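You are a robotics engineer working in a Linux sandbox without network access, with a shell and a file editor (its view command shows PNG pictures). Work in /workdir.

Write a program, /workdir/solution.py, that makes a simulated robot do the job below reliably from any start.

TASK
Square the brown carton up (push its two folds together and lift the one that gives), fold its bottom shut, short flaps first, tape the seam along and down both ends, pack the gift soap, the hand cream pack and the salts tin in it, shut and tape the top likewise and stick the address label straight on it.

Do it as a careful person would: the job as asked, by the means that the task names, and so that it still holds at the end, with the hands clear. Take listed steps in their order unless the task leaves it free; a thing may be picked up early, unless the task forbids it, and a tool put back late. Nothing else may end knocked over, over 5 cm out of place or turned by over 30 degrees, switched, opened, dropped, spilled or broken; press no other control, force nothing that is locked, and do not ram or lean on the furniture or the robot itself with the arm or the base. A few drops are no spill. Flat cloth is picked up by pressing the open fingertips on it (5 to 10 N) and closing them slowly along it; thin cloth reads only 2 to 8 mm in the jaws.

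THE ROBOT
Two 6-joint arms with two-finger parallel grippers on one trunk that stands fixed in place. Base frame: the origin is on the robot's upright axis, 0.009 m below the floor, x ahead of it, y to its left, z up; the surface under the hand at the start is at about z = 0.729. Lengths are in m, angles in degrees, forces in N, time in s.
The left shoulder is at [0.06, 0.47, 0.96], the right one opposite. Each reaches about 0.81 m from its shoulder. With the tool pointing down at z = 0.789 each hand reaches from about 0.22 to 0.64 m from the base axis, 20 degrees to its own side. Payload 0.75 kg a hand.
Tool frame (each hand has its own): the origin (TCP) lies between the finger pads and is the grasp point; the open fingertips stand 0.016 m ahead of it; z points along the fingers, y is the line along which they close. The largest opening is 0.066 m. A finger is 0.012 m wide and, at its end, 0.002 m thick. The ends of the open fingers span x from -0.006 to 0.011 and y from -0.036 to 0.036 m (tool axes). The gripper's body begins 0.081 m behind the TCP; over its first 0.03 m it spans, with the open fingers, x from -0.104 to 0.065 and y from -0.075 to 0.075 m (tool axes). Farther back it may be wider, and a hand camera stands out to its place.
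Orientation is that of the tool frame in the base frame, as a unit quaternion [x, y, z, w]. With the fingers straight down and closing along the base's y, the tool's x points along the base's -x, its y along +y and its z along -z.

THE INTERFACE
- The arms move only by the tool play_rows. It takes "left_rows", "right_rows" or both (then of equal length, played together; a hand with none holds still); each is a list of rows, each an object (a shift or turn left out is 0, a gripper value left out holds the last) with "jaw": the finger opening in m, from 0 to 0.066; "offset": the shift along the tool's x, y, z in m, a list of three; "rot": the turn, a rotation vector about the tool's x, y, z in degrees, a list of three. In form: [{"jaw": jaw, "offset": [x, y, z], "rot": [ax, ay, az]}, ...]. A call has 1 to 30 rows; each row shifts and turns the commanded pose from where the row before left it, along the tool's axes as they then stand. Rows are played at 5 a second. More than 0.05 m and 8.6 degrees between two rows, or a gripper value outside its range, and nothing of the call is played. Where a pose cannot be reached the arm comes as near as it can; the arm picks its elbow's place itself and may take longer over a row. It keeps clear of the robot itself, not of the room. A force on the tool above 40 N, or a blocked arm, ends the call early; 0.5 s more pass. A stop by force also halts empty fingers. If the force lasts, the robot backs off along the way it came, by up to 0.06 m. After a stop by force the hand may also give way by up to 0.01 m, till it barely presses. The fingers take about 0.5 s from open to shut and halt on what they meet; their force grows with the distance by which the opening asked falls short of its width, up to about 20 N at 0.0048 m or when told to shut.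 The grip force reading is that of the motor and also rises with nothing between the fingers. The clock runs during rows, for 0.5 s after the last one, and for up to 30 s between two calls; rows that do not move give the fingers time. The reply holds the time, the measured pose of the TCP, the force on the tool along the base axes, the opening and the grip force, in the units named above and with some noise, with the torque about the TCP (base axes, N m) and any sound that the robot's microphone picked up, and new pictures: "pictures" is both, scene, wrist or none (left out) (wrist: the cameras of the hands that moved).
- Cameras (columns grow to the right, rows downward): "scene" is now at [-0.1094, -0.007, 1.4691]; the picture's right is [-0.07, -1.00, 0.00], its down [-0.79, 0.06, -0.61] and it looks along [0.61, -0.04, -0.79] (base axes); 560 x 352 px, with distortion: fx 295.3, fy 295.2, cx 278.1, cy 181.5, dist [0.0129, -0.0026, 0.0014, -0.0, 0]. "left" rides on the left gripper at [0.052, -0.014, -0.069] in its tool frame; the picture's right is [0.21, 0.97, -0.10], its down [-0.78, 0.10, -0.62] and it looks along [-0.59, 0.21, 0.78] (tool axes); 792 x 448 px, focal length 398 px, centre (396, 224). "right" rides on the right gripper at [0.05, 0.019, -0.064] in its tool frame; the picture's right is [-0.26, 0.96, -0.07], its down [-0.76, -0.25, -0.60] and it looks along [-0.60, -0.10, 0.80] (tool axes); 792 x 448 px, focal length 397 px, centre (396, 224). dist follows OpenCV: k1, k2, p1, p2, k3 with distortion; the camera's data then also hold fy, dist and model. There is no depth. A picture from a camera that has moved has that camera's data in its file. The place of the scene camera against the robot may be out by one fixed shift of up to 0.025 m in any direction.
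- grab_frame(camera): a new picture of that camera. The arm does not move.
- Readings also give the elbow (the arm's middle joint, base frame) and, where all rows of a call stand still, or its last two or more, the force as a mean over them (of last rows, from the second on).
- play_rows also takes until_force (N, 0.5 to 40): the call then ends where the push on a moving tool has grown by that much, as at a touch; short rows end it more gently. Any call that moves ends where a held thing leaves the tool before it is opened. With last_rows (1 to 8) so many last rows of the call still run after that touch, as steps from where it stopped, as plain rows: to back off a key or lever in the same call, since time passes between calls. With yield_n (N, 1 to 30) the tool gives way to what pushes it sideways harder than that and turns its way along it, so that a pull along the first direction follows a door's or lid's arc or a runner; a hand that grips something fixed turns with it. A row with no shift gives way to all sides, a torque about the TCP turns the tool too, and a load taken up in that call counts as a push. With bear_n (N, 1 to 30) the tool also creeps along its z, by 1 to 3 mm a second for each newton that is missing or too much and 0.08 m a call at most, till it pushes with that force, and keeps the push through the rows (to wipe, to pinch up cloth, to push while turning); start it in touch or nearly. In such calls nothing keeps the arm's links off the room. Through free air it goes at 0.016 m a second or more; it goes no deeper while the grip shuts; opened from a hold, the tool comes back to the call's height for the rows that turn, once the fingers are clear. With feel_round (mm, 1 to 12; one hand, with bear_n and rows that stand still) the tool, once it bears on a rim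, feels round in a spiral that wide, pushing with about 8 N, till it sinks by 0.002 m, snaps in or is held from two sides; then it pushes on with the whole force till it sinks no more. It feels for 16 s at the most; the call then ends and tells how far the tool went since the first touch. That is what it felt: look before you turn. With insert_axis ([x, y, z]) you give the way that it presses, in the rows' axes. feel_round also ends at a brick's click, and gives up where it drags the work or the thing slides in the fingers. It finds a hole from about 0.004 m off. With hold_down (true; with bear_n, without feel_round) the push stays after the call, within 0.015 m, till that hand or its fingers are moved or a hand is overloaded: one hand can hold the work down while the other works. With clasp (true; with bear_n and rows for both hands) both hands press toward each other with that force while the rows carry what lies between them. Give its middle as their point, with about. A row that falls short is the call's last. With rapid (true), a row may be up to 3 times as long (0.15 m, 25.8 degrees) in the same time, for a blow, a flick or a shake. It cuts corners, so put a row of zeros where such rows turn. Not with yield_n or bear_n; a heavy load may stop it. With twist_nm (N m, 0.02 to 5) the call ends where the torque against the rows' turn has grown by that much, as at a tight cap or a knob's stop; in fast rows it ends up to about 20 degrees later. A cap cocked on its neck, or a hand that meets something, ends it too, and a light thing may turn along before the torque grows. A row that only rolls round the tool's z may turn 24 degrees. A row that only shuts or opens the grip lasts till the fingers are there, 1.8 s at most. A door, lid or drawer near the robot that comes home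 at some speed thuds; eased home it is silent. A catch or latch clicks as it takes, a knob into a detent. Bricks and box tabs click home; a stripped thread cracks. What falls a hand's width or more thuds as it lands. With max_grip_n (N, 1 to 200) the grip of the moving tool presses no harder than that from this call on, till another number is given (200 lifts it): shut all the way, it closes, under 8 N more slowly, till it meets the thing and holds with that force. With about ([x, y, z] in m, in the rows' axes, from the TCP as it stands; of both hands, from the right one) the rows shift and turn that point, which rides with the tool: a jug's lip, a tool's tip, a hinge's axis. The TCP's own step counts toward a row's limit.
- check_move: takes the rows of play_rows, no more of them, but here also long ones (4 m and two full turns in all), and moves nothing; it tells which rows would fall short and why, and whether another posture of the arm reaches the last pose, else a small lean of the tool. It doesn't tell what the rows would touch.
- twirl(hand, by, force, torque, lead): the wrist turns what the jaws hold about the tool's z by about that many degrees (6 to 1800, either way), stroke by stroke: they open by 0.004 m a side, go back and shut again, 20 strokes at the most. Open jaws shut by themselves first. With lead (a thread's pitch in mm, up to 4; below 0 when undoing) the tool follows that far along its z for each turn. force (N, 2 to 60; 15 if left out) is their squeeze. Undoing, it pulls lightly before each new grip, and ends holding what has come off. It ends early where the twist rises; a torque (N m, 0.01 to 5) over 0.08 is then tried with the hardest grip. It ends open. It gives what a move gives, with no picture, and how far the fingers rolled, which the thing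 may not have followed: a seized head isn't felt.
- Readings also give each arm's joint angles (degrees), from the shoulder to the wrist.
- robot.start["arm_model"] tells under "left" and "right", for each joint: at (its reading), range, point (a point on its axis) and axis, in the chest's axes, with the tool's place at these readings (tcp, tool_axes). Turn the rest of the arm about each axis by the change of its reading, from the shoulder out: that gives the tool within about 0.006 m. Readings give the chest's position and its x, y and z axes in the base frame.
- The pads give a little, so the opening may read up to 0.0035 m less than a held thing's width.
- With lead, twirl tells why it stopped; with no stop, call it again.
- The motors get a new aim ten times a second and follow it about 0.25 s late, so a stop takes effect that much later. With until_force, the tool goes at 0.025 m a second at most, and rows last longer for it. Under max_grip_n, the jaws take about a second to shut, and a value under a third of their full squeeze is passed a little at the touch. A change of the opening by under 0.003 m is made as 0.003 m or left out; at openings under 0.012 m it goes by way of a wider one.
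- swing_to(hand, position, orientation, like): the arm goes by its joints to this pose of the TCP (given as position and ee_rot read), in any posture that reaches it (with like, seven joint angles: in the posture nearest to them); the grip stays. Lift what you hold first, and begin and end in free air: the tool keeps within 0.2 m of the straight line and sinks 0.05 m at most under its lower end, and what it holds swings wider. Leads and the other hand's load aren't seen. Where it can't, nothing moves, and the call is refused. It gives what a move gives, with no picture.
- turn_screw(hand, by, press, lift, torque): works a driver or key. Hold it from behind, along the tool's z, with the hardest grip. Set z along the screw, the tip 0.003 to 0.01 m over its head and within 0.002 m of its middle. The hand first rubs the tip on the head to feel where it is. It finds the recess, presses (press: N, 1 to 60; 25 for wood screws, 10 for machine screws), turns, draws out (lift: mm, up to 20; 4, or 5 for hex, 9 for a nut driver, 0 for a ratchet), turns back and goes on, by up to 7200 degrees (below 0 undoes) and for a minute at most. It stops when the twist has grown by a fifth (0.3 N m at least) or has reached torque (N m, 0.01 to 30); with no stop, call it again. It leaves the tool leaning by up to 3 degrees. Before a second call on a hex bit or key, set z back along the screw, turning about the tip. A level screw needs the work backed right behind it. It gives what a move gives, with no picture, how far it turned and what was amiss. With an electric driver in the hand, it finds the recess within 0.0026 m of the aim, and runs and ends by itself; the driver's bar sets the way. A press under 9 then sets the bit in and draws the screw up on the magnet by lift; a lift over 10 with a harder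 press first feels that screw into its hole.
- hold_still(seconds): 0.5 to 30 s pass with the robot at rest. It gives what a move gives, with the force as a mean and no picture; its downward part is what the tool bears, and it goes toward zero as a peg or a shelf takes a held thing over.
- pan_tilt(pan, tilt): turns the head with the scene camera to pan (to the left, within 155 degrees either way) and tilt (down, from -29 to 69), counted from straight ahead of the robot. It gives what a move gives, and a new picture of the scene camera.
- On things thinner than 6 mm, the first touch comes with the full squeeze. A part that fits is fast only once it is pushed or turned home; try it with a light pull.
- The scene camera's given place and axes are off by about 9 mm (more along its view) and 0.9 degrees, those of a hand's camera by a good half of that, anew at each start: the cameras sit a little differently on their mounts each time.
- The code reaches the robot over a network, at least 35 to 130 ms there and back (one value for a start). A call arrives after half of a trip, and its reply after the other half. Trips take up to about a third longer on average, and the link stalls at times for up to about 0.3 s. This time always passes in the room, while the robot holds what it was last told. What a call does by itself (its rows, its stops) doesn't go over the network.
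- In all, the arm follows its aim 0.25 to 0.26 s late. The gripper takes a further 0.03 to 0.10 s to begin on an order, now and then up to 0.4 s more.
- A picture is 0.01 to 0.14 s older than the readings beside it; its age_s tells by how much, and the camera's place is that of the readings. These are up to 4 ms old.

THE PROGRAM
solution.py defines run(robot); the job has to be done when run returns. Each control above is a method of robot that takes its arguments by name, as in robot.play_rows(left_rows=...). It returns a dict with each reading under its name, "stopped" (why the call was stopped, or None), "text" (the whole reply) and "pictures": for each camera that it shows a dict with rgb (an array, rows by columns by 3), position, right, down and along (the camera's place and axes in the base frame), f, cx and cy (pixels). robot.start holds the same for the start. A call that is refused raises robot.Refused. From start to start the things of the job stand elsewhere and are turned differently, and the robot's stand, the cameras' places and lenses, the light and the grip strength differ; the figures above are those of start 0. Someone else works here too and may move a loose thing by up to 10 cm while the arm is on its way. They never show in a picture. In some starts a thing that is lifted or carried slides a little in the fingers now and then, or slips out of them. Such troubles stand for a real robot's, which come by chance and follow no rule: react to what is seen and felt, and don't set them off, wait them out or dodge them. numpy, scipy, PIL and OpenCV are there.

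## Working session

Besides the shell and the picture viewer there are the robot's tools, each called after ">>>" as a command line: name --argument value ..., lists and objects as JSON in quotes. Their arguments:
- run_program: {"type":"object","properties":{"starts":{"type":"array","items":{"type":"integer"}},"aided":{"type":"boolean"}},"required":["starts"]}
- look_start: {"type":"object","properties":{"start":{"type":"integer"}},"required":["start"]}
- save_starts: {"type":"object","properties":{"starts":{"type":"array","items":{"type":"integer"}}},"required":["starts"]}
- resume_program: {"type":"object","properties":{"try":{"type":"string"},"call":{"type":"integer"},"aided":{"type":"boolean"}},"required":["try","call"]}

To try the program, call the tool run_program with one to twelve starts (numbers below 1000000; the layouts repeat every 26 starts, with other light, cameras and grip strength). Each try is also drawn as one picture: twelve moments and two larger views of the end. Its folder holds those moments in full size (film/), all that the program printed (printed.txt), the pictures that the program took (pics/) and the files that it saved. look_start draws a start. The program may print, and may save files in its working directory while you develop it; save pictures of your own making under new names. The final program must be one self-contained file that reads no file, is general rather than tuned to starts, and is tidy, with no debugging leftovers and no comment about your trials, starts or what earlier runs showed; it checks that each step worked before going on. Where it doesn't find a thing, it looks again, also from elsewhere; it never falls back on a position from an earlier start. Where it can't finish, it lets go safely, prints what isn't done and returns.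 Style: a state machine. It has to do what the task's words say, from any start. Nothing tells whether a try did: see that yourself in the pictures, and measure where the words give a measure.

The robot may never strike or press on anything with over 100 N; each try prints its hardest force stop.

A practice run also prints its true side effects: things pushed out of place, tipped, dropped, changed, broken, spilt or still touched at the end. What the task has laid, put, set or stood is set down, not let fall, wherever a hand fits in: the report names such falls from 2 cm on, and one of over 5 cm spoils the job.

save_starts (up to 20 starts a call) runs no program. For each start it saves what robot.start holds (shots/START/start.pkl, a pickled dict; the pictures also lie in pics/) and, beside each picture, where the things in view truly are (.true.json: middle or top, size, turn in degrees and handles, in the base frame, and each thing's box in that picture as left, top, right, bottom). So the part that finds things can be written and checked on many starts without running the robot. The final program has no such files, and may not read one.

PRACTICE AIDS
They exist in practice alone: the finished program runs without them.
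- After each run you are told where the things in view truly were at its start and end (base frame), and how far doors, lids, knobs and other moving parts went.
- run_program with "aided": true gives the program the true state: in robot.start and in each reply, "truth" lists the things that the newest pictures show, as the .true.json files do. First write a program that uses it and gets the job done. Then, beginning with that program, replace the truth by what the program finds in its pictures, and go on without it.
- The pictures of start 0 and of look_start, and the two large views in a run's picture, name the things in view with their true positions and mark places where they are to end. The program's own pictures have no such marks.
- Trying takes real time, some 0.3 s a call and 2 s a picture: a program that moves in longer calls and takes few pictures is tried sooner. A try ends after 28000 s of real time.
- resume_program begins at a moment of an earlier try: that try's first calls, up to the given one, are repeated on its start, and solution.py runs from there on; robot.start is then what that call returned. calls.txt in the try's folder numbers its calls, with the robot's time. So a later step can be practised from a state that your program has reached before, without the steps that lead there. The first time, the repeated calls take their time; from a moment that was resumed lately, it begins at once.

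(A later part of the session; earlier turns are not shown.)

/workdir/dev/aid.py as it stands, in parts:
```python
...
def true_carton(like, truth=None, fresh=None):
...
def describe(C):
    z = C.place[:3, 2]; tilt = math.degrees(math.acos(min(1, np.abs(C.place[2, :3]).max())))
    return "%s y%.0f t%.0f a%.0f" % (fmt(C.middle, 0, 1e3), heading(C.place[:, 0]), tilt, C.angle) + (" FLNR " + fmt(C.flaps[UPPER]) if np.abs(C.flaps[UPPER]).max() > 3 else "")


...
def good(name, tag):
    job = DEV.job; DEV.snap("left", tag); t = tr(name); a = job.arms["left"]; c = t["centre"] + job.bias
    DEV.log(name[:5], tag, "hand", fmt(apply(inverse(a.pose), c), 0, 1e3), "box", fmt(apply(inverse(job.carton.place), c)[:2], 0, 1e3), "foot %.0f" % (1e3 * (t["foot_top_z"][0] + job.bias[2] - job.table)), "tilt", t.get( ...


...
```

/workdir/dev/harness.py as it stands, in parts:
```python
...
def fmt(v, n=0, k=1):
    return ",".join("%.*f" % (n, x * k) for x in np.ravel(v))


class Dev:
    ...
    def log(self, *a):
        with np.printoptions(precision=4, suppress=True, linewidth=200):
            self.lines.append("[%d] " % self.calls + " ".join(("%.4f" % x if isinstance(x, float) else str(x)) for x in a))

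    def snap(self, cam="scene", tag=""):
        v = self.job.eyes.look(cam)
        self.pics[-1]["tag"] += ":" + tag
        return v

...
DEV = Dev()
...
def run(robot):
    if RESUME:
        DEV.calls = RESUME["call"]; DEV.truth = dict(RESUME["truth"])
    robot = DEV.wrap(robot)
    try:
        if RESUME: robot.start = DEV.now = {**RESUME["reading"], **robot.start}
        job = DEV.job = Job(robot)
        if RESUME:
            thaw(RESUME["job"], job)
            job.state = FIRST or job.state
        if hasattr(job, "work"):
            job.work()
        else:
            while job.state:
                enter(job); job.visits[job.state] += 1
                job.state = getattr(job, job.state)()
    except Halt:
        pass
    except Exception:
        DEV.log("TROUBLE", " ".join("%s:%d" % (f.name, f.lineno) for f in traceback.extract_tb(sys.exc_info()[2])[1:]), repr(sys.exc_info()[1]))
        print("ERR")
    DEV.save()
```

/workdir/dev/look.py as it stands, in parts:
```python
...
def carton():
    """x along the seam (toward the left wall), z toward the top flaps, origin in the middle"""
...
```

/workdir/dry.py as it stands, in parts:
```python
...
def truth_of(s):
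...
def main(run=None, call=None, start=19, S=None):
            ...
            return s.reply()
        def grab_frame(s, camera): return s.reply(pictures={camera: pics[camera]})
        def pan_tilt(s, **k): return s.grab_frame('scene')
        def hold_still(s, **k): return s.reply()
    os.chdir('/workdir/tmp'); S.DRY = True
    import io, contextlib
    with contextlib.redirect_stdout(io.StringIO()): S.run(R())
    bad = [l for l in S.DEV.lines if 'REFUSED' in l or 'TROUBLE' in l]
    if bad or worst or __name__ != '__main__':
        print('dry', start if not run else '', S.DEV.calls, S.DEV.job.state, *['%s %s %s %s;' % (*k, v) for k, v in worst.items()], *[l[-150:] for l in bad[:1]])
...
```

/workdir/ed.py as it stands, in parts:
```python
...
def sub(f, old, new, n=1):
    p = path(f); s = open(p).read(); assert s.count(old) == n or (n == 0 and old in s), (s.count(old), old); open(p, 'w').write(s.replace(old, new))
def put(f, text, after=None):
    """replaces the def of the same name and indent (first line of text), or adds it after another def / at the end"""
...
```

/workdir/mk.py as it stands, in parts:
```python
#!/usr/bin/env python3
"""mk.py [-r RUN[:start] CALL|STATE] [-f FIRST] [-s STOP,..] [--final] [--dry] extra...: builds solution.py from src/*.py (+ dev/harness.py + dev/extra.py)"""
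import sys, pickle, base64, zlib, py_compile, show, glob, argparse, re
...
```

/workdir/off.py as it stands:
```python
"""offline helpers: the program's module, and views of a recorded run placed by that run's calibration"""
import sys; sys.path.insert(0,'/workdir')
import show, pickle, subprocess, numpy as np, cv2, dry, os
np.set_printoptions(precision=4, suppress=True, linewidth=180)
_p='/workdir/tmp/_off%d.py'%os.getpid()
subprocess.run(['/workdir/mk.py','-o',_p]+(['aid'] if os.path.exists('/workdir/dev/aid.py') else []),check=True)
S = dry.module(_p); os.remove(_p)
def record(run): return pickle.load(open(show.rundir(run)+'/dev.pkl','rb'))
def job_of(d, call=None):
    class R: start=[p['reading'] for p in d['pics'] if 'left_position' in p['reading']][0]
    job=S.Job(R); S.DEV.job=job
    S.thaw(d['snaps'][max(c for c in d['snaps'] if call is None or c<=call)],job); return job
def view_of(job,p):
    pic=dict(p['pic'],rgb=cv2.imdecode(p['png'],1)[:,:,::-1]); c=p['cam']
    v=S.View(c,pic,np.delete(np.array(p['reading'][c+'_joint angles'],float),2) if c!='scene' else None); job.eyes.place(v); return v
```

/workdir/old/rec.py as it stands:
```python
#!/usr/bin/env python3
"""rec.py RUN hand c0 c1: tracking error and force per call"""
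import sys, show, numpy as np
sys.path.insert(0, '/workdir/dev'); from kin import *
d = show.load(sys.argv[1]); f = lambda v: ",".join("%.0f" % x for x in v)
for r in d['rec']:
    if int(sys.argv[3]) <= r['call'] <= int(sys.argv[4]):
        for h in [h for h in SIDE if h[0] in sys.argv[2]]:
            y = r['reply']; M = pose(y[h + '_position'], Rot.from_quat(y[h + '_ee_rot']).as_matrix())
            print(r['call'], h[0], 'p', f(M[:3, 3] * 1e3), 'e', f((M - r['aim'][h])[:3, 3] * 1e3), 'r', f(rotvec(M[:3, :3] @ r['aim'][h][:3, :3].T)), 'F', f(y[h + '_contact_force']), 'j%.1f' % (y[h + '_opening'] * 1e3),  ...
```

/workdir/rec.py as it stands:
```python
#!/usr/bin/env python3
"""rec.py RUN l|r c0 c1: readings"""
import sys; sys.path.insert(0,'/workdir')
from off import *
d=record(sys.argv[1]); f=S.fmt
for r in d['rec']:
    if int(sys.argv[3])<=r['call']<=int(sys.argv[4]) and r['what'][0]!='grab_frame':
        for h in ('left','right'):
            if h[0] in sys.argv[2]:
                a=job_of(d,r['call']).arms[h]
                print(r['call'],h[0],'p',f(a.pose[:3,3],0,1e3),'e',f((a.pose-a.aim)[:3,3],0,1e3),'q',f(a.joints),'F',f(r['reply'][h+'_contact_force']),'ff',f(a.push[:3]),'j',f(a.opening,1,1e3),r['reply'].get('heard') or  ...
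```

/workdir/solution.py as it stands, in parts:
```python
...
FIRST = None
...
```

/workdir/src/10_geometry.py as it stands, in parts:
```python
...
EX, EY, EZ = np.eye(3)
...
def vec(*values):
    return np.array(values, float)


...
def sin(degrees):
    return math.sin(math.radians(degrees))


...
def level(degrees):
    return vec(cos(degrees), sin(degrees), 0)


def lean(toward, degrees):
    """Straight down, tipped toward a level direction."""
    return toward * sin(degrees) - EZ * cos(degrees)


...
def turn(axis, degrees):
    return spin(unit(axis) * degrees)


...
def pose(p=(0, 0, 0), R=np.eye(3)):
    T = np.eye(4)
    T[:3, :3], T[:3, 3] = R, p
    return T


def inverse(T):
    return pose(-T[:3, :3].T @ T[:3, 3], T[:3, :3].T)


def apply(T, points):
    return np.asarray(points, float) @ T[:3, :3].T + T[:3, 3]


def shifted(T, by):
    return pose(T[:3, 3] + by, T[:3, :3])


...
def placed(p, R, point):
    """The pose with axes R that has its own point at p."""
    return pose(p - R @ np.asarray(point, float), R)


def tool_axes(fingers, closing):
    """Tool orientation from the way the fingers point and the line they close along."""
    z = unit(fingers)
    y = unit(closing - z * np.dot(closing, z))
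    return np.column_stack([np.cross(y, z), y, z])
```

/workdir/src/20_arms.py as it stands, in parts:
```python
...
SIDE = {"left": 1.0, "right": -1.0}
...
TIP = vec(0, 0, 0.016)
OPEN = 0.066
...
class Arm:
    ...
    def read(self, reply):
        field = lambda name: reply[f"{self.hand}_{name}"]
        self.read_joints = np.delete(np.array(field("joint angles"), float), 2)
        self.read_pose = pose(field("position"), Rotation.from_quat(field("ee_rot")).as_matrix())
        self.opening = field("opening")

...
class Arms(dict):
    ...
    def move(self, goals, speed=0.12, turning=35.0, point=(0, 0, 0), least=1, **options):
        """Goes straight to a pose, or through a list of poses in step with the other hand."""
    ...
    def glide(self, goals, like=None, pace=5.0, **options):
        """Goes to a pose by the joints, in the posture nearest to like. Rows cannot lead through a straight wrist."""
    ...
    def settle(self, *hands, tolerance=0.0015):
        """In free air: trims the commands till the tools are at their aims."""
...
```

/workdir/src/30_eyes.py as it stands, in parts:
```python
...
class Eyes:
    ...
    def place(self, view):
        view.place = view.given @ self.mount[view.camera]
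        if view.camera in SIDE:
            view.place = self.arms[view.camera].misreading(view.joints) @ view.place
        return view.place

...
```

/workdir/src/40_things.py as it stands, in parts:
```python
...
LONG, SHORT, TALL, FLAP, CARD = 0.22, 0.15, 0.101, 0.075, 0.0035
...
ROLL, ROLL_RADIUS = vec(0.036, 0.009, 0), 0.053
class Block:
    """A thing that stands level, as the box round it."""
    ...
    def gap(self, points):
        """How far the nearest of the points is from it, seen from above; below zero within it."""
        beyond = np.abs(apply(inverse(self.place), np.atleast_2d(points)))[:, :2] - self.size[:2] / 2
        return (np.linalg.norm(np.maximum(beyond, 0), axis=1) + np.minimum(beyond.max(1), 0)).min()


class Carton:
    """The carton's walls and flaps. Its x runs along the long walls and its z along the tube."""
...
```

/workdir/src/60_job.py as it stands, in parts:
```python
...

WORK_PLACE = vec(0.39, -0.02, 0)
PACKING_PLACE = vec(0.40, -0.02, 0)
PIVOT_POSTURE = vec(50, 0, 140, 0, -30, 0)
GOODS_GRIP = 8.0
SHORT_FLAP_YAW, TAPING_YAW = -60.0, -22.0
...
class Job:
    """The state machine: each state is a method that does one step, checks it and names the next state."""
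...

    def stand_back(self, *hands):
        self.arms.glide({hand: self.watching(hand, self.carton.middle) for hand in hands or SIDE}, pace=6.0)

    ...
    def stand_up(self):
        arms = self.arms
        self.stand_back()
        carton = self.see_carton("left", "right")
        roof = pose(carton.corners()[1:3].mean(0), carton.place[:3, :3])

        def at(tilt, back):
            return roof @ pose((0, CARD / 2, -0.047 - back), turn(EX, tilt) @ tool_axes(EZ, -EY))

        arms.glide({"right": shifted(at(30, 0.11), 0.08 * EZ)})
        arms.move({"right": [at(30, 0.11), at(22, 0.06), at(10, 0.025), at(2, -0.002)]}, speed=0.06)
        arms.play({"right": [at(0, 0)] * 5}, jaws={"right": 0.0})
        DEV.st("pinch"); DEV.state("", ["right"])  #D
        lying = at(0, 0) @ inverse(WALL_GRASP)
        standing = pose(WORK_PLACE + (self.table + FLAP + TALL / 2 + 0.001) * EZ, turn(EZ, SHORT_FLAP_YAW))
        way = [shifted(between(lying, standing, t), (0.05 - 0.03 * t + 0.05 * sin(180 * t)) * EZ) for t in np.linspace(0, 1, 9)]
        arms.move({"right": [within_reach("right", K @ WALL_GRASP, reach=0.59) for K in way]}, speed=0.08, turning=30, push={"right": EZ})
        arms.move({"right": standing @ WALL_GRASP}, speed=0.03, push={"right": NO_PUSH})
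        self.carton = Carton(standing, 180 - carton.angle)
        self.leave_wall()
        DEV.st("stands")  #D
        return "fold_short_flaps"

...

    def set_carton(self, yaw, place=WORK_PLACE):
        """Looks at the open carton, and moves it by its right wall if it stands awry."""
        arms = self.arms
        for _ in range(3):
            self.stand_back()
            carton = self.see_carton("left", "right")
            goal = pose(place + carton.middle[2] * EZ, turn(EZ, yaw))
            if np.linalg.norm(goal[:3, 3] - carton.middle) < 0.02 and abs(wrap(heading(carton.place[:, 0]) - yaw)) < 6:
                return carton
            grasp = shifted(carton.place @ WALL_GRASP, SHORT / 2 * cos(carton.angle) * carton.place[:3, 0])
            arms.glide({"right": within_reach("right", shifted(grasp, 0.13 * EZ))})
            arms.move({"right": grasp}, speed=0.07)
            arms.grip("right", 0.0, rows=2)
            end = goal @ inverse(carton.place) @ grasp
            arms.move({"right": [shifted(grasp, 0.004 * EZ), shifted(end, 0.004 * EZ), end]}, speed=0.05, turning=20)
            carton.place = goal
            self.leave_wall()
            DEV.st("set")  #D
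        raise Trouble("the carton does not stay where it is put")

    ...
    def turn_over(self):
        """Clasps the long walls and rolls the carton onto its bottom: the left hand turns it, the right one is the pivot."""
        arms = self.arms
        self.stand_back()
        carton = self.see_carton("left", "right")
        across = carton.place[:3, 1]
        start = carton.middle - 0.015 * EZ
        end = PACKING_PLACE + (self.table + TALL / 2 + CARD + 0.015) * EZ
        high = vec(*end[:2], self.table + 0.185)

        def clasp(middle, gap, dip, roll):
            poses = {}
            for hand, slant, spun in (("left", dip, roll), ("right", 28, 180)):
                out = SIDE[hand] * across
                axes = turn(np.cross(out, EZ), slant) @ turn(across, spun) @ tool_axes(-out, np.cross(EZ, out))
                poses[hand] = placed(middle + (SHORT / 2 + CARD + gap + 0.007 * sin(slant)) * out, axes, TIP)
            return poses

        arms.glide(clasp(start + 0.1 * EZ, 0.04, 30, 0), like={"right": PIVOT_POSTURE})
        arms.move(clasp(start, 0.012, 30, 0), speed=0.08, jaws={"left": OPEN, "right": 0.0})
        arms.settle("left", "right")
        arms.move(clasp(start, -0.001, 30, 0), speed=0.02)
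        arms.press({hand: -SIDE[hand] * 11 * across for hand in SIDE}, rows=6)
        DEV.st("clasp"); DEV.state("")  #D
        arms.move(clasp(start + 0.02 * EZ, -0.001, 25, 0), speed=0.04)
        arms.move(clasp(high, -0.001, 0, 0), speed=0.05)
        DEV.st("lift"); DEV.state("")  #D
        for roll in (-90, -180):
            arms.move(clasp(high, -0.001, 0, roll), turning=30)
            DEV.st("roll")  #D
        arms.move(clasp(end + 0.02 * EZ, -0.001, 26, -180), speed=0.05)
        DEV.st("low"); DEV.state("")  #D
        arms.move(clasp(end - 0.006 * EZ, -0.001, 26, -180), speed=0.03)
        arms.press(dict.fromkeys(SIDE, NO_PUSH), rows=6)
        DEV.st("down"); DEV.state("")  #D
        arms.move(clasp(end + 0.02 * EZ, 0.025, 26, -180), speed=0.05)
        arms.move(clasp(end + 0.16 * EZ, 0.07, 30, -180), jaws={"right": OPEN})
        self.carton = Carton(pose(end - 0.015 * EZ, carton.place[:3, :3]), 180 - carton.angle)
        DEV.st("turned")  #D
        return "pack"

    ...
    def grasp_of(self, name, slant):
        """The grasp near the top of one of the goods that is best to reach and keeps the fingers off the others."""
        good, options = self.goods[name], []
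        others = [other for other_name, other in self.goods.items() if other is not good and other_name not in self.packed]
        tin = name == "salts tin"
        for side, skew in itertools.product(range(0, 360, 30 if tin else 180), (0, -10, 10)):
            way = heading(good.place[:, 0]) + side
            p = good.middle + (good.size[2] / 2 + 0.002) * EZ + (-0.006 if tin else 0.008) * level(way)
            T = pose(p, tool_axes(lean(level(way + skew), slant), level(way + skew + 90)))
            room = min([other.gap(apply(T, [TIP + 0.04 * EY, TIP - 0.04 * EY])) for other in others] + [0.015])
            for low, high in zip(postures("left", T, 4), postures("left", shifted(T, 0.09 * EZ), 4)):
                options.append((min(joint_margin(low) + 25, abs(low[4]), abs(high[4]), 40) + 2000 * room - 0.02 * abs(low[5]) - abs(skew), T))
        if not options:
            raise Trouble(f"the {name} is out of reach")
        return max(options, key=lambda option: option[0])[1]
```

>>> resume_program --try "runs/061_start1" --call 260 --aided true

```text
start 1: the program ran to its end; ended at 444 s after 21 calls; force stops 1, the hardest at 40 N; side effects: parcel is still touched; picture: runs/062_start1/film.png
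truly, at the start (base frame, m): brown carton middle [0.419, 0.038, 0.722], turned -95.0 degrees; gift soap middle [0.273, 0.364, 0.741], turned 58.0 degrees; brown carton inside top [0.375, 0.042, 0.799], turned -95.0 degrees; hand cream pack middle [0.344, 0.342, 0.744], turned -108.0 degrees; salts tin middle [0.418, 0.321, 0.748], turned 140.0 degrees; address label middle [0.447, -0.451, 0.804], turned -88.0 degrees; order tray middle [0.355, 0.344, 0.726], turned -114.0 degrees; brown carton back bottom flap middle [0.319, -0.104, 0.731], turned to 0.0 degrees (shut 90.0, open 0.0); carton leaflet middle [0.697, 0.323, 0.853], turned -83.0 degrees; brown carton back wall middle [0.407, -0.111, 0.731], turned to 178.0 degrees (shut 90.0, open 0.0); brown carton front bottom flap middle [0.331, 0.045, 0.722], turned to 0.0 degrees (shut 90.0, open 0.0); brown carton left bottom flap middle [0.338, 0.08, 0.729], turned to 0.0 degrees (shut 90.0, open 0.0); brown carton left wall middle [0.422, 0.073, 0.729], turned to 2.0 degrees (shut 90.0, open 0.0); brown carton left top flap middle [0.507, 0.066, 0.729], turned to 0.0 degrees (shut 90.0, open 0.0); brown carton back top flap middle [0.496, -0.118, 0.731], turned to 0.0 degrees (shut 90.0, open 0.0); brown carton front top flap middle [0.508, 0.031, 0.722], turned to 0.0 degrees (shut 90.0, open 0.0)
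truly, at the end (base frame, m): brown carton middle [0.436, 0.057, 0.773], turned -23.0 degrees; gift soap middle [0.273, 0.364, 0.741], turned 58.0 degrees; brown carton inside top [0.406, -0.014, 0.728], turned -23.0 degrees; hand cream pack middle [0.344, 0.342, 0.744], turned -108.0 degrees; salts tin middle [0.418, 0.321, 0.748], turned 140.0 degrees; address label middle [0.447, -0.451, 0.804], turned -88.0 degrees; brown carton front top flap middle [0.435, 0.056, 0.862], turned to 1.4 degrees (shut 90.0, open 0.0); brown carton back top flap middle [0.382, -0.087, 0.862], turned to 1.1 degrees (shut 90.0, open 0.0); brown carton back wall middle [0.382, -0.088, 0.773], turned to 92.6 degrees (shut 90.0, open 0.0); brown carton back bottom flap middle [0.397, -0.052, 0.722], turned to 90.2 degrees (shut 90.0, open 0.0); brown carton front bottom flap middle [0.421, 0.021, 0.722], turned to 90.3 degrees (shut 90.0, open 0.0); brown carton right top flap middle [0.512, -0.059, 0.858], turned to 0.1 degrees (shut 90.0, open 0.0); brown carton left top flap middle [0.306, 0.028, 0.858], turned to 0.1 degrees (shut 90.0, open 0.0); brown carton right wall middle [0.512, -0.059, 0.773], turned to 87.4 degrees (shut 90.0, open 0.0); brown carton left wall middle [0.306, 0.028, 0.773], turned to 87.4 degrees (shut 90.0, open 0.0); brown carton right bottom flap middle [0.476, -0.045, 0.726], turned to 90.0 degrees (shut 90.0, open 0.0)
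truly, parts that move: brown carton back bottom flap turns from 90 (shut) to 0 (open) degrees: 0 at the start, -5 to 90.3 on the way, 90.2 at the end; brown carton back wall turns from 90 (shut) to 0 (open) degrees: 178 at the start, 45 to 178 on the way, 92.6 at the end; brown carton front bottom flap turns from 90 (shut) to 0 (open) degrees: 0 at the start, 0 to 90.3 on the way, 90.3 at the end; brown carton left bottom flap turns from 90 (shut) to 0 (open) degrees: 0 at the start, 0 to 144.6 on the way, 90 at the end; brown carton left wall turns from 90 (shut) to 0 (open) degrees: 2 at the start, 2 to 135 on the way, 87.4 at the end; brown carton left top flap turns from 90 (shut) to 0 (open) degrees: 0 at the start, 0 to 0.1 on the way, 0.1 at the end; brown carton back top flap turns from 90 (shut) to 0 (open) degrees: 0 at the start, -2.3 to 2.1 on the way, 1.1 at the end; brown carton front top flap turns from 90 (shut) to 0 (open) degrees: 0 at the start, -0.2 to 1.9 on the way, 1.4 at the end
ERR
```

```bash
cd /workdir && ./lg l 130
```

```text
260 == turn_over t=408
264 seen 395,-12,849 y-24 t0 a93 FLNR 90,90,90,90
268 settle l p 439,87,843 e 0.4,-0.0,1.3 r -0,-0,0 F 5,-2,4 j65.9
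268 settle r p 351,-110,841 e 0.2,0.6,-0.4 r 0,-0,0 F -5,-5,6 j0.0
271 clasp 395,-10,847 y-23 t0 a93 FLNR 90,90,90,90
271  l p 437,76,844 e 3.1,0.7,2.4 r -0,-0,1 F -8,18,4 j65.9
271  r p 357,-99,840 e 0.3,-0.1,-1.4 r -0,0,-1 F -11,-16,4 j0.0
274 lift 398,-15,882 y-24 t2 a93 FLNR 90,90,90,90
274  l p 439,68,907 e 0.5,2.8,0.2 r 0,-0,0 F -10,16,6 j65.9
274  r p 361,-105,912 e -0.2,1.4,-2.0 r 0,0,-1 F -5,-10,-10 j0.0
276 roll 421,-26,904 y-6 t1 a93 FLNR 90,90,90,90
278 roll 404,-19,928 y-24 t1 a87
279 heard thud
280 low 405,-17,773 y-23 t0 a87
280  l p 442,67,828 e 3.4,0.4,10.4 r -2,1,1 F -2,16,9 j65.9
280  r p 366,-105,828 e 4.2,2.0,10.4 r 2,-1,-0 F -17,-23,17 j0.0
281 STOPPED stopped in row 3 (right hand): the force on the tool passed its limit at 40 N (the readings are from after the stop)
281 TROUBLE turn_over:973 move:310 play:295 Trouble('stopped in row 3 (right hand): the force on the tool passed its limit at 40
```

```bash
cd /workdir && ./show.py l --cam scene -c 3 -s 0.55 -t : --crop 150,90,414,260; ./rec.py l lr 269 281
```

```text
269 l p 435,76,843 e 1,1,2 q 28,47,79,67,70,59 F -12,8,5 ff 0,0,0 j 65.9  
269 r p 356,-99,840 e -0,-1,-1 q 43,25,130,-32,-39,14 F -7,-7,5 ff 0,0,0 j 0.0  
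270 l p 437,76,844 e 3,1,2 q 28,47,79,67,70,59 F -8,18,4 ff -4,-10,0 j 65.9  
270 r p 357,-99,840 e 0,-0,-1 q 43,25,130,-32,-39,15 F -11,-16,4 ff 4,10,-0 j 0.0  
272 l p 435,78,858 e 1,3,-3 q 27,47,79,71,73,57 F 20,2,-8 ff -4,-10,0 j 65.9  
272 r p 357,-97,859 e 1,1,-2 q 43,22,130,-34,-37,18 F 3,-4,-12 ff 4,10,-0 j 0.0  
273 l p 439,68,907 e 1,3,0 q 25,53,76,91,89,51 F -10,16,6 ff -4,-10,0 j 65.9  
273 r p 361,-105,912 e -0,1,-2 q 42,12,130,-47,-30,31 F -5,-10,-10 ff 4,10,-0 j 0.0  
275 l p 439,68,908 e 1,3,2 q 25,53,76,91,89,-38 F 0,12,2 ff -4,-10,0 j 65.9  
275 r p 362,-106,913 e 0,1,-1 q 42,12,130,-47,-30,31 F -5,-10,-10 ff 4,10,-0 j 0.0  
277 l p 439,68,908 e 1,2,1 q 25,53,76,91,89,-129 F -4,14,2 ff -4,-10,0 j 65.9  
277 r p 362,-106,913 e 0,1,-1 q 42,12,130,-47,-30,31 F -4,-10,-10 ff 4,10,-0 j 0.0  
279 l p 442,67,828 e 3,0,10 q 27,53,75,73,72,-124 F -2,16,9 ff -4,-10,0 j 65.9 thud 
279 r p 366,-105,828 e 4,2,10 q 41,29,130,-33,-44,13 F -17,-23,17 ff 4,10,-0 j 0.0 thud 
281 l p 447,69,828 e 8,2,36 q 27,53,74,73,72,-124 F 9,-3,-1 ff -4,-10,0 j 65.9  
281 r p 371,-105,826 e 9,2,34 q 40,30,129,-32,-46,12 F 3,2,-4 ff 4,10,-0 j 0.0  
```

View /workdir/tmp/a.png

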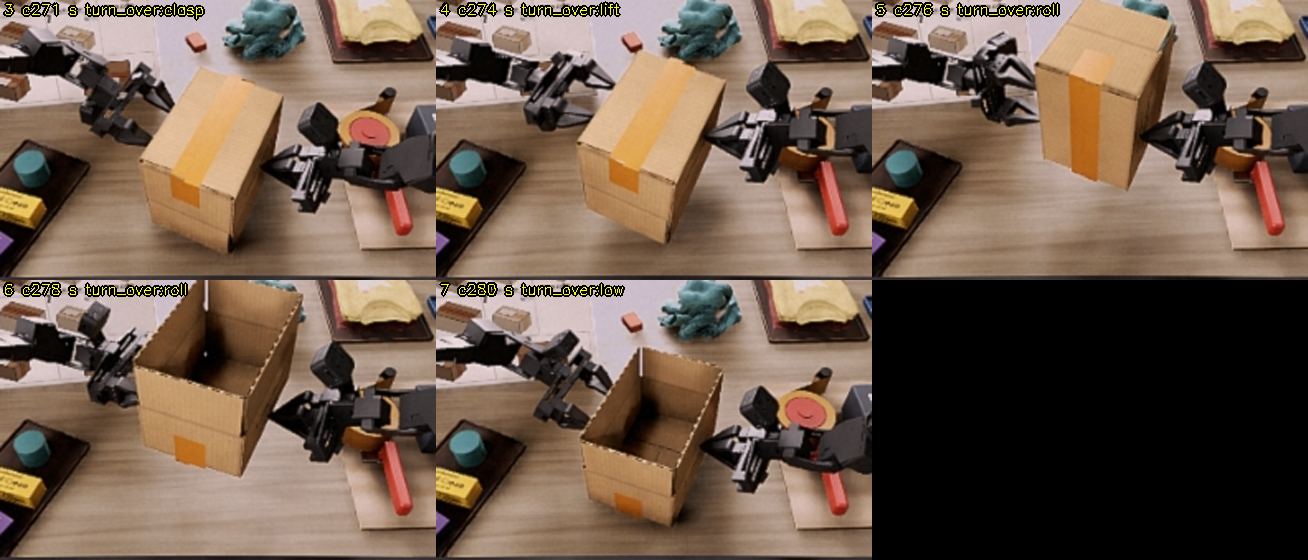

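```bash
cd /workdir && cp dev/x.py dev/peek.py && cat > dev/x.py <<'E'
def x(self):
    arms = self.arms; carton = self.carton; across = carton.place[:3, 1]; start = carton.middle - 0.015 * EZ
    def clasp(middle, gap, dip, roll):
        poses = {}
        for hand, slant, spun in (("left", dip, roll), ("right", 28, 180)):
            out = SIDE[hand] * across
            axes = turn(np.cross(out, EZ), slant) @ turn(across, spun) @ tool_axes(-out, np.cross(EZ, out))
            poses[hand] = placed(middle + (SHORT / 2 + CARD + gap + 0.007 * sin(slant)) * out, axes, TIP)
        return poses
    def go(z, dip, roll=0, **k):
        arms.move(clasp(start + z * EZ, -0.001, dip, roll), **k); DEV.snap("scene"); C = true_carton(self.carton); K = inverse(shifted(C.place, self.bias))
        DEV.log(z, dip, describe(C)[:26], *[fmt(apply(K @ arms[h].pose, TIP), 0, 1e3) for h in SIDE])
    go(0, 30)
    for z in (0.01, 0.02, 0.04): go(z, 30, speed=0.02)
    for d in (20, 10, 0, 10, 20, 30): go(0.04, d, turning=10)
    go(0.02, 30, speed=0.02); go(0.05, 30, speed=0.05); go(0.02, 30, speed=0.05)
Job.x = x
E
./mk.py -r 62 271 -f x --dry aid x
```

```text
resume runs/062_start1 271
dry  271 x [271] TROUBLE  KeyError('x')
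```

>>> resume_program --try "runs/062_start1" --call 271 --aided true

```text
start 1: the program ran to its end; ended at 429 s after 0 calls; force stops 0; side effects: parcel is still touched; parcel back is still touched; picture: runs/063_start1/film.png
truly, at the start (base frame, m): brown carton middle [0.419, 0.038, 0.722], turned -95.0 degrees; gift soap middle [0.273, 0.364, 0.741], turned 58.0 degrees; brown carton inside top [0.375, 0.042, 0.799], turned -95.0 degrees; hand cream pack middle [0.344, 0.342, 0.744], turned -108.0 degrees; salts tin middle [0.418, 0.321, 0.748], turned 140.0 degrees; address label middle [0.447, -0.451, 0.804], turned -88.0 degrees; order tray middle [0.355, 0.344, 0.726], turned -114.0 degrees; brown carton back bottom flap middle [0.319, -0.104, 0.731], turned to 0.0 degrees (shut 90.0, open 0.0); carton leaflet middle [0.697, 0.323, 0.853], turned -83.0 degrees; brown carton back wall middle [0.407, -0.111, 0.731], turned to 178.0 degrees (shut 90.0, open 0.0); brown carton front bottom flap middle [0.331, 0.045, 0.722], turned to 0.0 degrees (shut 90.0, open 0.0); brown carton left bottom flap middle [0.338, 0.08, 0.729], turned to 0.0 degrees (shut 90.0, open 0.0); brown carton left wall middle [0.422, 0.073, 0.729], turned to 2.0 degrees (shut 90.0, open 0.0); brown carton left top flap middle [0.507, 0.066, 0.729], turned to 0.0 degrees (shut 90.0, open 0.0); brown carton back top flap middle [0.496, -0.118, 0.731], turned to 0.0 degrees (shut 90.0, open 0.0); brown carton front top flap middle [0.508, 0.031, 0.722], turned to 0.0 degrees (shut 90.0, open 0.0)
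truly, at the end (base frame, m): brown carton middle [0.428, 0.059, 0.848], turned 157.0 degrees; gift soap middle [0.273, 0.364, 0.741], turned 58.0 degrees; brown carton inside top [0.398, -0.012, 0.892], turned 157.0 degrees; hand cream pack middle [0.344, 0.342, 0.744], turned -108.0 degrees; salts tin middle [0.418, 0.321, 0.748], turned 140.0 degrees; address label middle [0.447, -0.451, 0.804], turned -88.0 degrees; brown carton back wall middle [0.362, -0.079, 0.847], turned to 92.6 degrees (shut 90.0, open 0.0); brown carton front bottom flap middle [0.413, 0.024, 0.898], turned to 90.3 degrees (shut 90.0, open 0.0); brown carton back bottom flap middle [0.377, -0.045, 0.898], turned to 90.3 degrees (shut 90.0, open 0.0); brown carton back top flap middle [0.362, -0.079, 0.758], turned to 0.7 degrees (shut 90.0, open 0.0); brown carton right bottom flap middle [0.327, 0.017, 0.894], turned to 90.1 degrees (shut 90.0, open 0.0); brown carton left wall middle [0.498, -0.055, 0.847], turned to 87.4 degrees (shut 90.0, open 0.0); brown carton right wall middle [0.292, 0.034, 0.847], turned to 87.4 degrees (shut 90.0, open 0.0); brown carton right top flap middle [0.292, 0.034, 0.762], turned to -0.0 degrees (shut 90.0, open 0.0); red tape gun middle [0.44, -0.305, 0.757], turned -1.0 degrees; order tray middle [0.355, 0.344, 0.726], turned -114.0 degrees
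truly, parts that move: brown carton back bottom flap turns from 90 (shut) to 0 (open) degrees: 0 at the start, 0 to 90.3 on the way, 90.3 at the end; brown carton back wall turns from 90 (shut) to 0 (open) degrees: 178 at the start, 92.6 to 178 on the way, 92.6 at the end; brown carton front bottom flap turns from 90 (shut) to 0 (open) degrees: 0 at the start, 0 to 90.3 on the way, 90.3 at the end; brown carton left bottom flap turns from 90 (shut) to 0 (open) degrees: 0 at the start, 0 to 0 on the way, 0 at the end; brown carton left wall turns from 90 (shut) to 0 (open) degrees: 2 at the start, 2 to 87.4 on the way, 87.4 at the end; brown carton left top flap turns from 90 (shut) to 0 (open) degrees: 0 at the start, 0 to 0 on the way, 0 at the end; brown carton back top flap turns from 90 (shut) to 0 (open) degrees: 0 at the start, 0 to 0.8 on the way, 0.7 at the end; brown carton front top flap turns from 90 (shut) to 0 (open) degrees: 0 at the start, 0 to 0 on the way, 0 at the end
ERR
```

```bash
cd /workdir && ./lg l 130
```

```text
271 == x t=429
271 TROUBLE  KeyError('x')
```

```bash
cd /workdir && ./py - <<'E'
from ed import *
sub('dev/harness.py','''            job.state = FIRST or job.state
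''','''            job.state = FIRST or job.state; job.visits = collections.Counter(job.visits)
''')
E
./mk.py -r 62 271 -f x --dry aid x
```

```text
resume runs/062_start1 271
dry  297 None
```

>>> resume_program --try "runs/062_start1" --call 271 --aided true

```text
start 1: the program ran to its end; ended at 450 s after 26 calls; force stops 0; side effects: parcel is still touched; parcel back is still touched; picture: runs/064_start1/film.png
truly, at the start (base frame, m): brown carton middle [0.419, 0.038, 0.722], turned -95.0 degrees; gift soap middle [0.273, 0.364, 0.741], turned 58.0 degrees; brown carton inside top [0.375, 0.042, 0.799], turned -95.0 degrees; hand cream pack middle [0.344, 0.342, 0.744], turned -108.0 degrees; salts tin middle [0.418, 0.321, 0.748], turned 140.0 degrees; address label middle [0.447, -0.451, 0.804], turned -88.0 degrees; order tray middle [0.355, 0.344, 0.726], turned -114.0 degrees; brown carton back bottom flap middle [0.319, -0.104, 0.731], turned to 0.0 degrees (shut 90.0, open 0.0); carton leaflet middle [0.697, 0.323, 0.853], turned -83.0 degrees; brown carton back wall middle [0.407, -0.111, 0.731], turned to 178.0 degrees (shut 90.0, open 0.0); brown carton front bottom flap middle [0.331, 0.045, 0.722], turned to 0.0 degrees (shut 90.0, open 0.0); brown carton left bottom flap middle [0.338, 0.08, 0.729], turned to 0.0 degrees (shut 90.0, open 0.0); brown carton left wall middle [0.422, 0.073, 0.729], turned to 2.0 degrees (shut 90.0, open 0.0); brown carton left top flap middle [0.507, 0.066, 0.729], turned to 0.0 degrees (shut 90.0, open 0.0); brown carton back top flap middle [0.496, -0.118, 0.731], turned to 0.0 degrees (shut 90.0, open 0.0); brown carton front top flap middle [0.508, 0.031, 0.722], turned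 to 0.0 degrees (shut 90.0, open 0.0)
truly, at the end (base frame, m): brown carton middle [0.429, 0.061, 0.847], turned 157.0 degrees; gift soap middle [0.273, 0.364, 0.741], turned 58.0 degrees; brown carton inside top [0.398, -0.009, 0.892], turned 157.0 degrees; hand cream pack middle [0.344, 0.342, 0.744], turned -108.0 degrees; salts tin middle [0.418, 0.321, 0.748], turned 140.0 degrees; address label middle [0.447, -0.451, 0.804], turned -88.0 degrees; brown carton back wall middle [0.362, -0.077, 0.847], turned to 92.6 degrees (shut 90.0, open 0.0); brown carton back bottom flap middle [0.377, -0.042, 0.898], turned to 90.2 degrees (shut 90.0, open 0.0); brown carton front bottom flap middle [0.414, 0.026, 0.898], turned to 90.3 degrees (shut 90.0, open 0.0); brown carton back top flap middle [0.362, -0.077, 0.758], turned to 0.4 degrees (shut 90.0, open 0.0); brown carton front top flap middle [0.429, 0.061, 0.758], turned to 1.0 degrees (shut 90.0, open 0.0); brown carton right bottom flap middle [0.327, 0.02, 0.894], turned to 90.0 degrees (shut 90.0, open 0.0); brown carton right wall middle [0.293, 0.036, 0.847], turned to 87.4 degrees (shut 90.0, open 0.0); brown carton right top flap middle [0.293, 0.037, 0.762], turned to -0.0 degrees (shut 90.0, open 0.0); red tape gun middle [0.44, -0.305, 0.757], turned -1.0 degrees; order tray middle [0.355, 0.344, 0.726], turned -114.0 degrees
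truly, parts that move: brown carton back bottom flap turns from 90 (shut) to 0 (open) degrees: 0 at the start, 0 to 90.3 on the way, 90.2 at the end; brown carton back wall turns from 90 (shut) to 0 (open) degrees: 178 at the start, 92.6 to 178 on the way, 92.6 at the end; brown carton front bottom flap turns from 90 (shut) to 0 (open) degrees: 0 at the start, 0 to 90.3 on the way, 90.3 at the end; brown carton left bottom flap turns from 90 (shut) to 0 (open) degrees: 0 at the start, 0 to 0 on the way, 0 at the end; brown carton left wall turns from 90 (shut) to 0 (open) degrees: 2 at the start, 2 to 2 on the way, 2 at the end; brown carton left top flap turns from 90 (shut) to 0 (open) degrees: 0 at the start, 0 to 0 on the way, 0 at the end; brown carton back top flap turns from 90 (shut) to 0 (open) degrees: 0 at the start, 0 to 0.7 on the way, 0.4 at the end; brown carton front top flap turns from 90 (shut) to 0 (open) degrees: 0 at the start, 0 to 1 on the way, 1 at the end
```

```bash
cd /workdir && ./lg l 130
```

```text
271 == x t=429
273 0 30 395,-10,847 y-23 t0 a93 FL 4,81,-13 0,-82,-17
275 0.0100 30 396,-9,847 y-23 t0 a93 FLN 3,81,-8 0,-82,-7
277 0.0200 30 396,-9,847 y-23 t0 a93 FLN 3,81,2 0,-82,2
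279 0.0400 30 395,-9,847 y-23 t0 a93 FLN 3,82,22 -0,-82,23
281 0.0400 20 396,-9,849 y-23 t2 a93 FLN 2,80,25 -0,-82,23
283 0.0400 10 395,-8,849 y-23 t2 a93 FLN 2,78,24 0,-82,23
285 0.0400 0 394,-9,849 y-24 t1 a93 FLN 2,78,23 2,-82,23
287 0.0400 10 395,-9,847 y-23 t0 a93 FLN 2,79,24 1,-82,23
289 0.0400 20 395,-9,847 y-23 t0 a93 FLN 3,80,23 0,-82,23
291 0.0400 30 395,-9,847 y-23 t0 a93 FLN 4,82,23 0,-82,23
293 0.0200 30 396,-8,847 y-23 t0 a93 FLN 4,81,8 1,-82,7
295 0.0500 30 395,-9,847 y-23 t0 a93 FLN 3,81,32 0,-83,33
297 0.0200 30 396,-8,847 y-23 t0 a93 FLN 4,81,9 0,-82,7
```

```bash
cd /workdir && ./py - <<'E'
s=open('dev/x.py').read(); i=s.index('    go(0, 30)\n')
open('dev/x.py','w').write(s[:i]+'''    go(0, 12)
    go(0.025, 12, speed=0.03)
    for d in (15, 18, 21, 24): go(0.025, d, turning=10)
    go(0, 24); go(0, 12); go(0.075, 0, speed=0.05); go(0.075, 0, -180)
    for d in (6, 10, 14, 18, 21, 24): go(-0.02, d, -180, speed=0.05)
Job.x = x
''')
E
./mk.py -r 62 271 -f x --dry aid x
```

```text
resume runs/062_start1 271
dry  303 None
```

>>> resume_program --try "runs/062_start1" --call 271 --aided true

```text
start 1: the program ran to its end; ended at 456 s after 32 calls; force stops 0; side effects: parcel is still touched; parcel back is still touched; picture: runs/065_start1/film.png
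truly, at the start (base frame, m): brown carton middle [0.419, 0.038, 0.722], turned -95.0 degrees; gift soap middle [0.273, 0.364, 0.741], turned 58.0 degrees; brown carton inside top [0.375, 0.042, 0.799], turned -95.0 degrees; hand cream pack middle [0.344, 0.342, 0.744], turned -108.0 degrees; salts tin middle [0.418, 0.321, 0.748], turned 140.0 degrees; address label middle [0.447, -0.451, 0.804], turned -88.0 degrees; order tray middle [0.355, 0.344, 0.726], turned -114.0 degrees; brown carton back bottom flap middle [0.319, -0.104, 0.731], turned to 0.0 degrees (shut 90.0, open 0.0); carton leaflet middle [0.697, 0.323, 0.853], turned -83.0 degrees; brown carton back wall middle [0.407, -0.111, 0.731], turned to 178.0 degrees (shut 90.0, open 0.0); brown carton front bottom flap middle [0.331, 0.045, 0.722], turned to 0.0 degrees (shut 90.0, open 0.0); brown carton left bottom flap middle [0.338, 0.08, 0.729], turned to 0.0 degrees (shut 90.0, open 0.0); brown carton left wall middle [0.422, 0.073, 0.729], turned to 2.0 degrees (shut 90.0, open 0.0); brown carton left top flap middle [0.507, 0.066, 0.729], turned to 0.0 degrees (shut 90.0, open 0.0); brown carton back top flap middle [0.496, -0.118, 0.731], turned to 0.0 degrees (shut 90.0, open 0.0); brown carton front top flap middle [0.508, 0.031, 0.722], turned to 0.0 degrees (shut 90.0, open 0.0)
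truly, at the end (base frame, m): brown carton middle [0.418, 0.065, 0.773], turned -23.0 degrees; gift soap middle [0.273, 0.364, 0.741], turned 58.0 degrees; brown carton inside top [0.388, -0.006, 0.729], turned -23.0 degrees; hand cream pack middle [0.344, 0.342, 0.744], turned -108.0 degrees; salts tin middle [0.418, 0.321, 0.748], turned 140.0 degrees; address label middle [0.447, -0.451, 0.804], turned -88.0 degrees; brown carton back top flap middle [0.364, -0.078, 0.863], turned to 0.5 degrees (shut 90.0, open 0.0); brown carton front top flap middle [0.418, 0.065, 0.862], turned to 1.3 degrees (shut 90.0, open 0.0); brown carton back wall middle [0.363, -0.079, 0.774], turned to 92.6 degrees (shut 90.0, open 0.0); brown carton front bottom flap middle [0.403, 0.03, 0.723], turned to 90.2 degrees (shut 90.0, open 0.0); brown carton back bottom flap middle [0.378, -0.044, 0.723], turned to 90.2 degrees (shut 90.0, open 0.0); brown carton right top flap middle [0.494, -0.05, 0.858], turned to -0.0 degrees (shut 90.0, open 0.0); brown carton right wall middle [0.493, -0.051, 0.773], turned to 87.4 degrees (shut 90.0, open 0.0); brown carton right bottom flap middle [0.458, -0.037, 0.727], turned to 89.9 degrees (shut 90.0, open 0.0); brown carton left top flap middle [0.288, 0.038, 0.858], turned to 0.0 degrees (shut 90.0, open 0.0); brown carton left wall middle [0.288, 0.037, 0.773], turned to 87.4 degrees (shut 90.0, open 0.0)
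truly, parts that move: brown carton back bottom flap turns from 90 (shut) to 0 (open) degrees: 0 at the start, 0 to 90.3 on the way, 90.2 at the end; brown carton back wall turns from 90 (shut) to 0 (open) degrees: 178 at the start, 92.6 to 178 on the way, 92.6 at the end; brown carton front bottom flap turns from 90 (shut) to 0 (open) degrees: 0 at the start, 0 to 90.3 on the way, 90.2 at the end; brown carton left bottom flap turns from 90 (shut) to 0 (open) degrees: 0 at the start, 0 to 0 on the way, 0 at the end; brown carton left wall turns from 90 (shut) to 0 (open) degrees: 2 at the start, 2 to 87.4 on the way, 87.4 at the end; brown carton left top flap turns from 90 (shut) to 0 (open) degrees: 0 at the start, 0 to 0 on the way, 0 at the end; brown carton back top flap turns from 90 (shut) to 0 (open) degrees: 0 at the start, 0 to 0.7 on the way, 0.5 at the end; brown carton front top flap turns from 90 (shut) to 0 (open) degrees: 0 at the start, 0 to 1.4 on the way, 1.3 at the end
```

```bash
cd /workdir && ./lg l 130
```

```text
271 == x t=429
273 0 12 396,-11,849 y-24 t2 a93 FL 1,79,-16 -0,-82,-16
275 0.0250 12 397,-10,862 y-23 t6 a93 FL 0,78,-16 -1,-83,-1
277 0.0250 15 398,-10,862 y-23 t6 a93 FL 1,78,-15 -3,-83,-1
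279 0.0250 18 398,-11,863 y-23 t6 a93 FL 1,79,-16 -3,-83,-1
281 0.0250 21 397,-9,848 y-23 t1 a93 FLN 2,80,6 -1,-82,8
283 0.0250 24 397,-9,847 y-23 t0 a93 FLN 1,81,6 -1,-83,7
285 0 24 397,-9,847 y-23 t0 a93 FLN 2,80,-12 -1,-82,-14
287 0 12 397,-10,849 y-24 t1 a93 FL 0,79,-15 -2,-82,-14
289 0.0750 0 397,-10,915 y-23 t2 a93 FL 0,77,-14 -1,-82,-9
291 0.0750 0 393,-9,890 y-24 t2 a87 1,77,13 3,-82,15
293 -0.0200 6 397,-9,798 y-24 t2 a87 1,77,13 -1,-82,20
295 -0.0200 10 396,-8,794 y-23 t1 a87 1,77,13 0,-82,21
297 -0.0200 14 396,-9,794 y-23 t1 a87 1,78,13 0,-82,21
299 -0.0200 18 390,-7,774 y-23 t1 a87 7,78,35 6,-82,40
301 -0.0200 21 390,-7,774 y-23 t0 a87 8,78,37 6,-82,41
303 -0.0200 24 390,-7,773 y-23 t1 a87 7,78,38 6,-82,41
```

```bash
cd /workdir
./py - <<'E'
from off import *
import dry
for s in range(26):
    t=dry.truth_of(s); B=lambda n:S.Block(t[n]['centre'],t[n].get('yaw',0),t[n]['size']); u=S.level(68); c=S.vec(.39,-.02,0)
    g=B('red tape gun').place
    print(s,'%.0f %.0f %.0f'%(1e3*min(B(n).gap(c+0.233*u) for n in S.GOODS),1e3*B('order tray').gap(c+0.172*u),1e3*((c-S.apply(g,S.ROLL))@u-0.053)),end=' | ')
E
```

```text
0 52 77 176 | 1 105 84 173 | 2 48 68 224 | 3 85 104 142 | 4 135 152 80 | 5 95 125 160 | 6 71 57 134 | 7 32 67 128 | 8 121 150 166 | 9 124 123 108 | 10 34 27 169 | 11 138 135 109 | 12 8 44 191 | 13 43 27 234 | 14 196 198 43 | 15 77 76 107 | 16 115 124 163 | 17 107 97 117 | 18 63 76 147 | 19 134 135 141 | 20 72 86 158 | 21 102 102 131 | 22 105 64 162 | 23 40 49 212 | 24 41 75 192 | 25 76 84 169 | 
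```

```bash
cd /workdir && ./py - <<'E'
from ed import *
sub(60,'WORK_PLACE = vec(0.39, -0.02, 0)\nPACKING_PLACE = vec(0.40, -0.02, 0)\n','BEST_REACHED = vec(0.39, -0.02, 0)\n')
put(60,'''
    def work_place(self):
        """Where the standing carton, and the hands beside it, have room between the tray and the tape board."""
        outline = np.mgrid[-1:1:9j, -1:1:9j, 0:0:1j].reshape(3, -1).T * (LONG / 2, SHORT / 2, 0)
        outline = np.vstack([outline @ turn(EZ, -yaw) for yaw in (SHORT_FLAP_YAW, TAPING_YAW)])
        across = level(TAPING_YAW + 90)

        def merit(p):
            room = min(self.board.gap(p + outline) - 0.005, self.tray.gap(p + outline) - 0.005, self.tray.gap(p + 0.17 * across) - 0.01,
                       np.linalg.norm((p - 0.185 * across - apply(self.gun, ROLL))[:2]) - ROLL_RADIUS - 0.02,
                       *[good.gap(p + 0.233 * across) - 0.025 for name, good in self.goods.items() if name not in self.packed])
            return min(room, 0.02) - 0.2 * np.linalg.norm(p - BEST_REACHED)

        return max((BEST_REACHED + vec(x, y, 0) for x in np.linspace(-0.02, 0.02, 5) for y in np.linspace(-0.04, 0.08, 25)), key=merit)
''',after='stand_back')
sub(60,'standing = pose(WORK_PLACE +','standing = pose(self.work_place() +')
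sub(60,'def set_carton(self, yaw, place=WORK_PLACE):','def set_carton(self, yaw):')
sub(60,'goal = pose(place + carton','goal = pose(self.work_place() + carton')
sub(60,'end = PACKING_PLACE +','end = self.work_place() +')
sub(60,'''        arms.glide(clasp(start + 0.1 * EZ, 0.04, 30, 0), like={"right": PIVOT_POSTURE})
        arms.move(clasp(start, 0.012, 30, 0), speed=0.08, jaws={"left": OPEN, "right": 0.0})
        arms.settle("left", "right")
        arms.move(clasp(start, -0.001, 30, 0), speed=0.02)''','''        arms.glide(clasp(start + 0.1 * EZ, 0.04, 20, 0), like={"right": PIVOT_POSTURE})
        arms.move(clasp(start, 0.012, 11, 0), speed=0.08, jaws={"left": OPEN, "right": 0.0})
        arms.settle("left", "right")
        arms.move(clasp(start, -0.001, 11, 0), speed=0.02)''')
sub(60,'0.02 * EZ, -0.001, 25, 0)','0.02 * EZ, -0.001, 6, 0)')
sub(60,'-0.001, 26, -180)','-0.001, 9, -180)',2)
sub(60,'0.025, 26, -180)','0.025, 12, -180)')
sub(60,'end - 0.006 * EZ','end - 0.004 * EZ')
sub(60,'''        self.carton = Carton(standing, 180 - carton.angle)
''','''        self.carton = Carton(standing, 180 - carton.angle)
        DEV.log("spot", fmt(standing[:2, 3], 0, 1e3))  #D
''')
sub('dry.py',"    if bad or worst or","    if __name__ == '__main__' and os.environ.get('G'): print(start, *[l.split(os.environ['G'])[1] for l in S.DEV.lines if os.environ['G'] in l], end=' | ')\n    if bad or worst or")
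E
./mk.py -s take_label aid && G=spot ./py dry.py | cut -c1-400;  ./mk.py -r 61:1 turn_over -s fold_short_flaps --dry aid
```

```text
0  390,-20 | 1  390,-20 | 2  390,-20 | 3  390,-20 | 4  390,-0 | 5  390,-20 | 6  390,-20 | 7  390,-35 | dry 7 242 pack [242] TROUBLE pack:1018 move:310 play:278 plan:234 posture:217 Trouble('the left arm cannot reach [ 0.332 -0.051  0.909]')
8  390,-20 | 9  390,-20 | 10  390,-30 | 11  390,-20 | 12  390,-60 | dry 12 244 pack turn_over l lim 221:31,65,70,90,78,-134; [244] TROUBLE pack:1018 move:310 play:278 plan:234 posture:217 Trouble('the left arm cannot reach [ 0.334 -0.075  0.93 ]')
13  390,-25 | 14  390,-20 | 15  390,-20 | dry 15 452 take_label pack l lim 262:2,35,100,7,75,-170;
16  390,-20 | 17  390,-20 | 18  390,-20 | 19  390,-20 | 20  390,-20 | 21  390,-20 | 22  390,-20 | dry 22 450 take_label pack l sing 284:17,19,132,27,3,-31;
23  390,-25 | 24  390,-25 | 25  390,-20 | 
resume runs/061_start1 260
dry  365 fold_short_flaps
```

```bash
cd /workdir && ./py - <<'E'
from ed import *
sub(60,'def work_place(self):','def work_place(self, best=BEST_REACHED, elbow_room=0.233):')
sub(60,'p + 0.233 * across','p + elbow_room * across')
sub(60,'np.linalg.norm(p - BEST_REACHED)','np.linalg.norm(p - best)')
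sub(60,'(BEST_REACHED + vec(x, y, 0) for x in np.linspace(-0.02, 0.02, 5) for y in np.linspace(-0.04, 0.08, 25))','(best + vec(x, y, 0) for x in np.linspace(-0.02, 0.02, 5) for y in np.linspace(-0.03, 0.08, 23))')
sub(60,'end = self.work_place() +','end = self.work_place(vec(0.38, 0.005, 0), 0.18) +')
sub(60,'for side, skew in itertools.product(range(0, 360, 30 if tin else 180), (0, -10, 10)):','for side, skew, less in itertools.product(range(0, 360, 30 if tin else 180), (0, -10, 10), (0, 14)):')
sub(60,'lean(level(way + skew), slant)','lean(level(way + skew), slant - less)')
sub(60,'- abs(skew), T))','- abs(skew) - 0.7 * less, T))')
sub(60,'abs(high[4]), 40)','abs(high[4]), 25)')
E
./mk.py -s take_label aid && ./py dry.py 7 12 15 22 | cut -c1-400;  ./mk.py -r 61:1 turn_over -s fold_short_flaps --dry aid
```

```text
dry 15 452 take_label pack l lim 262:2,35,100,7,75,-170;
resume runs/061_start1 260
dry  363 fold_short_flaps
```

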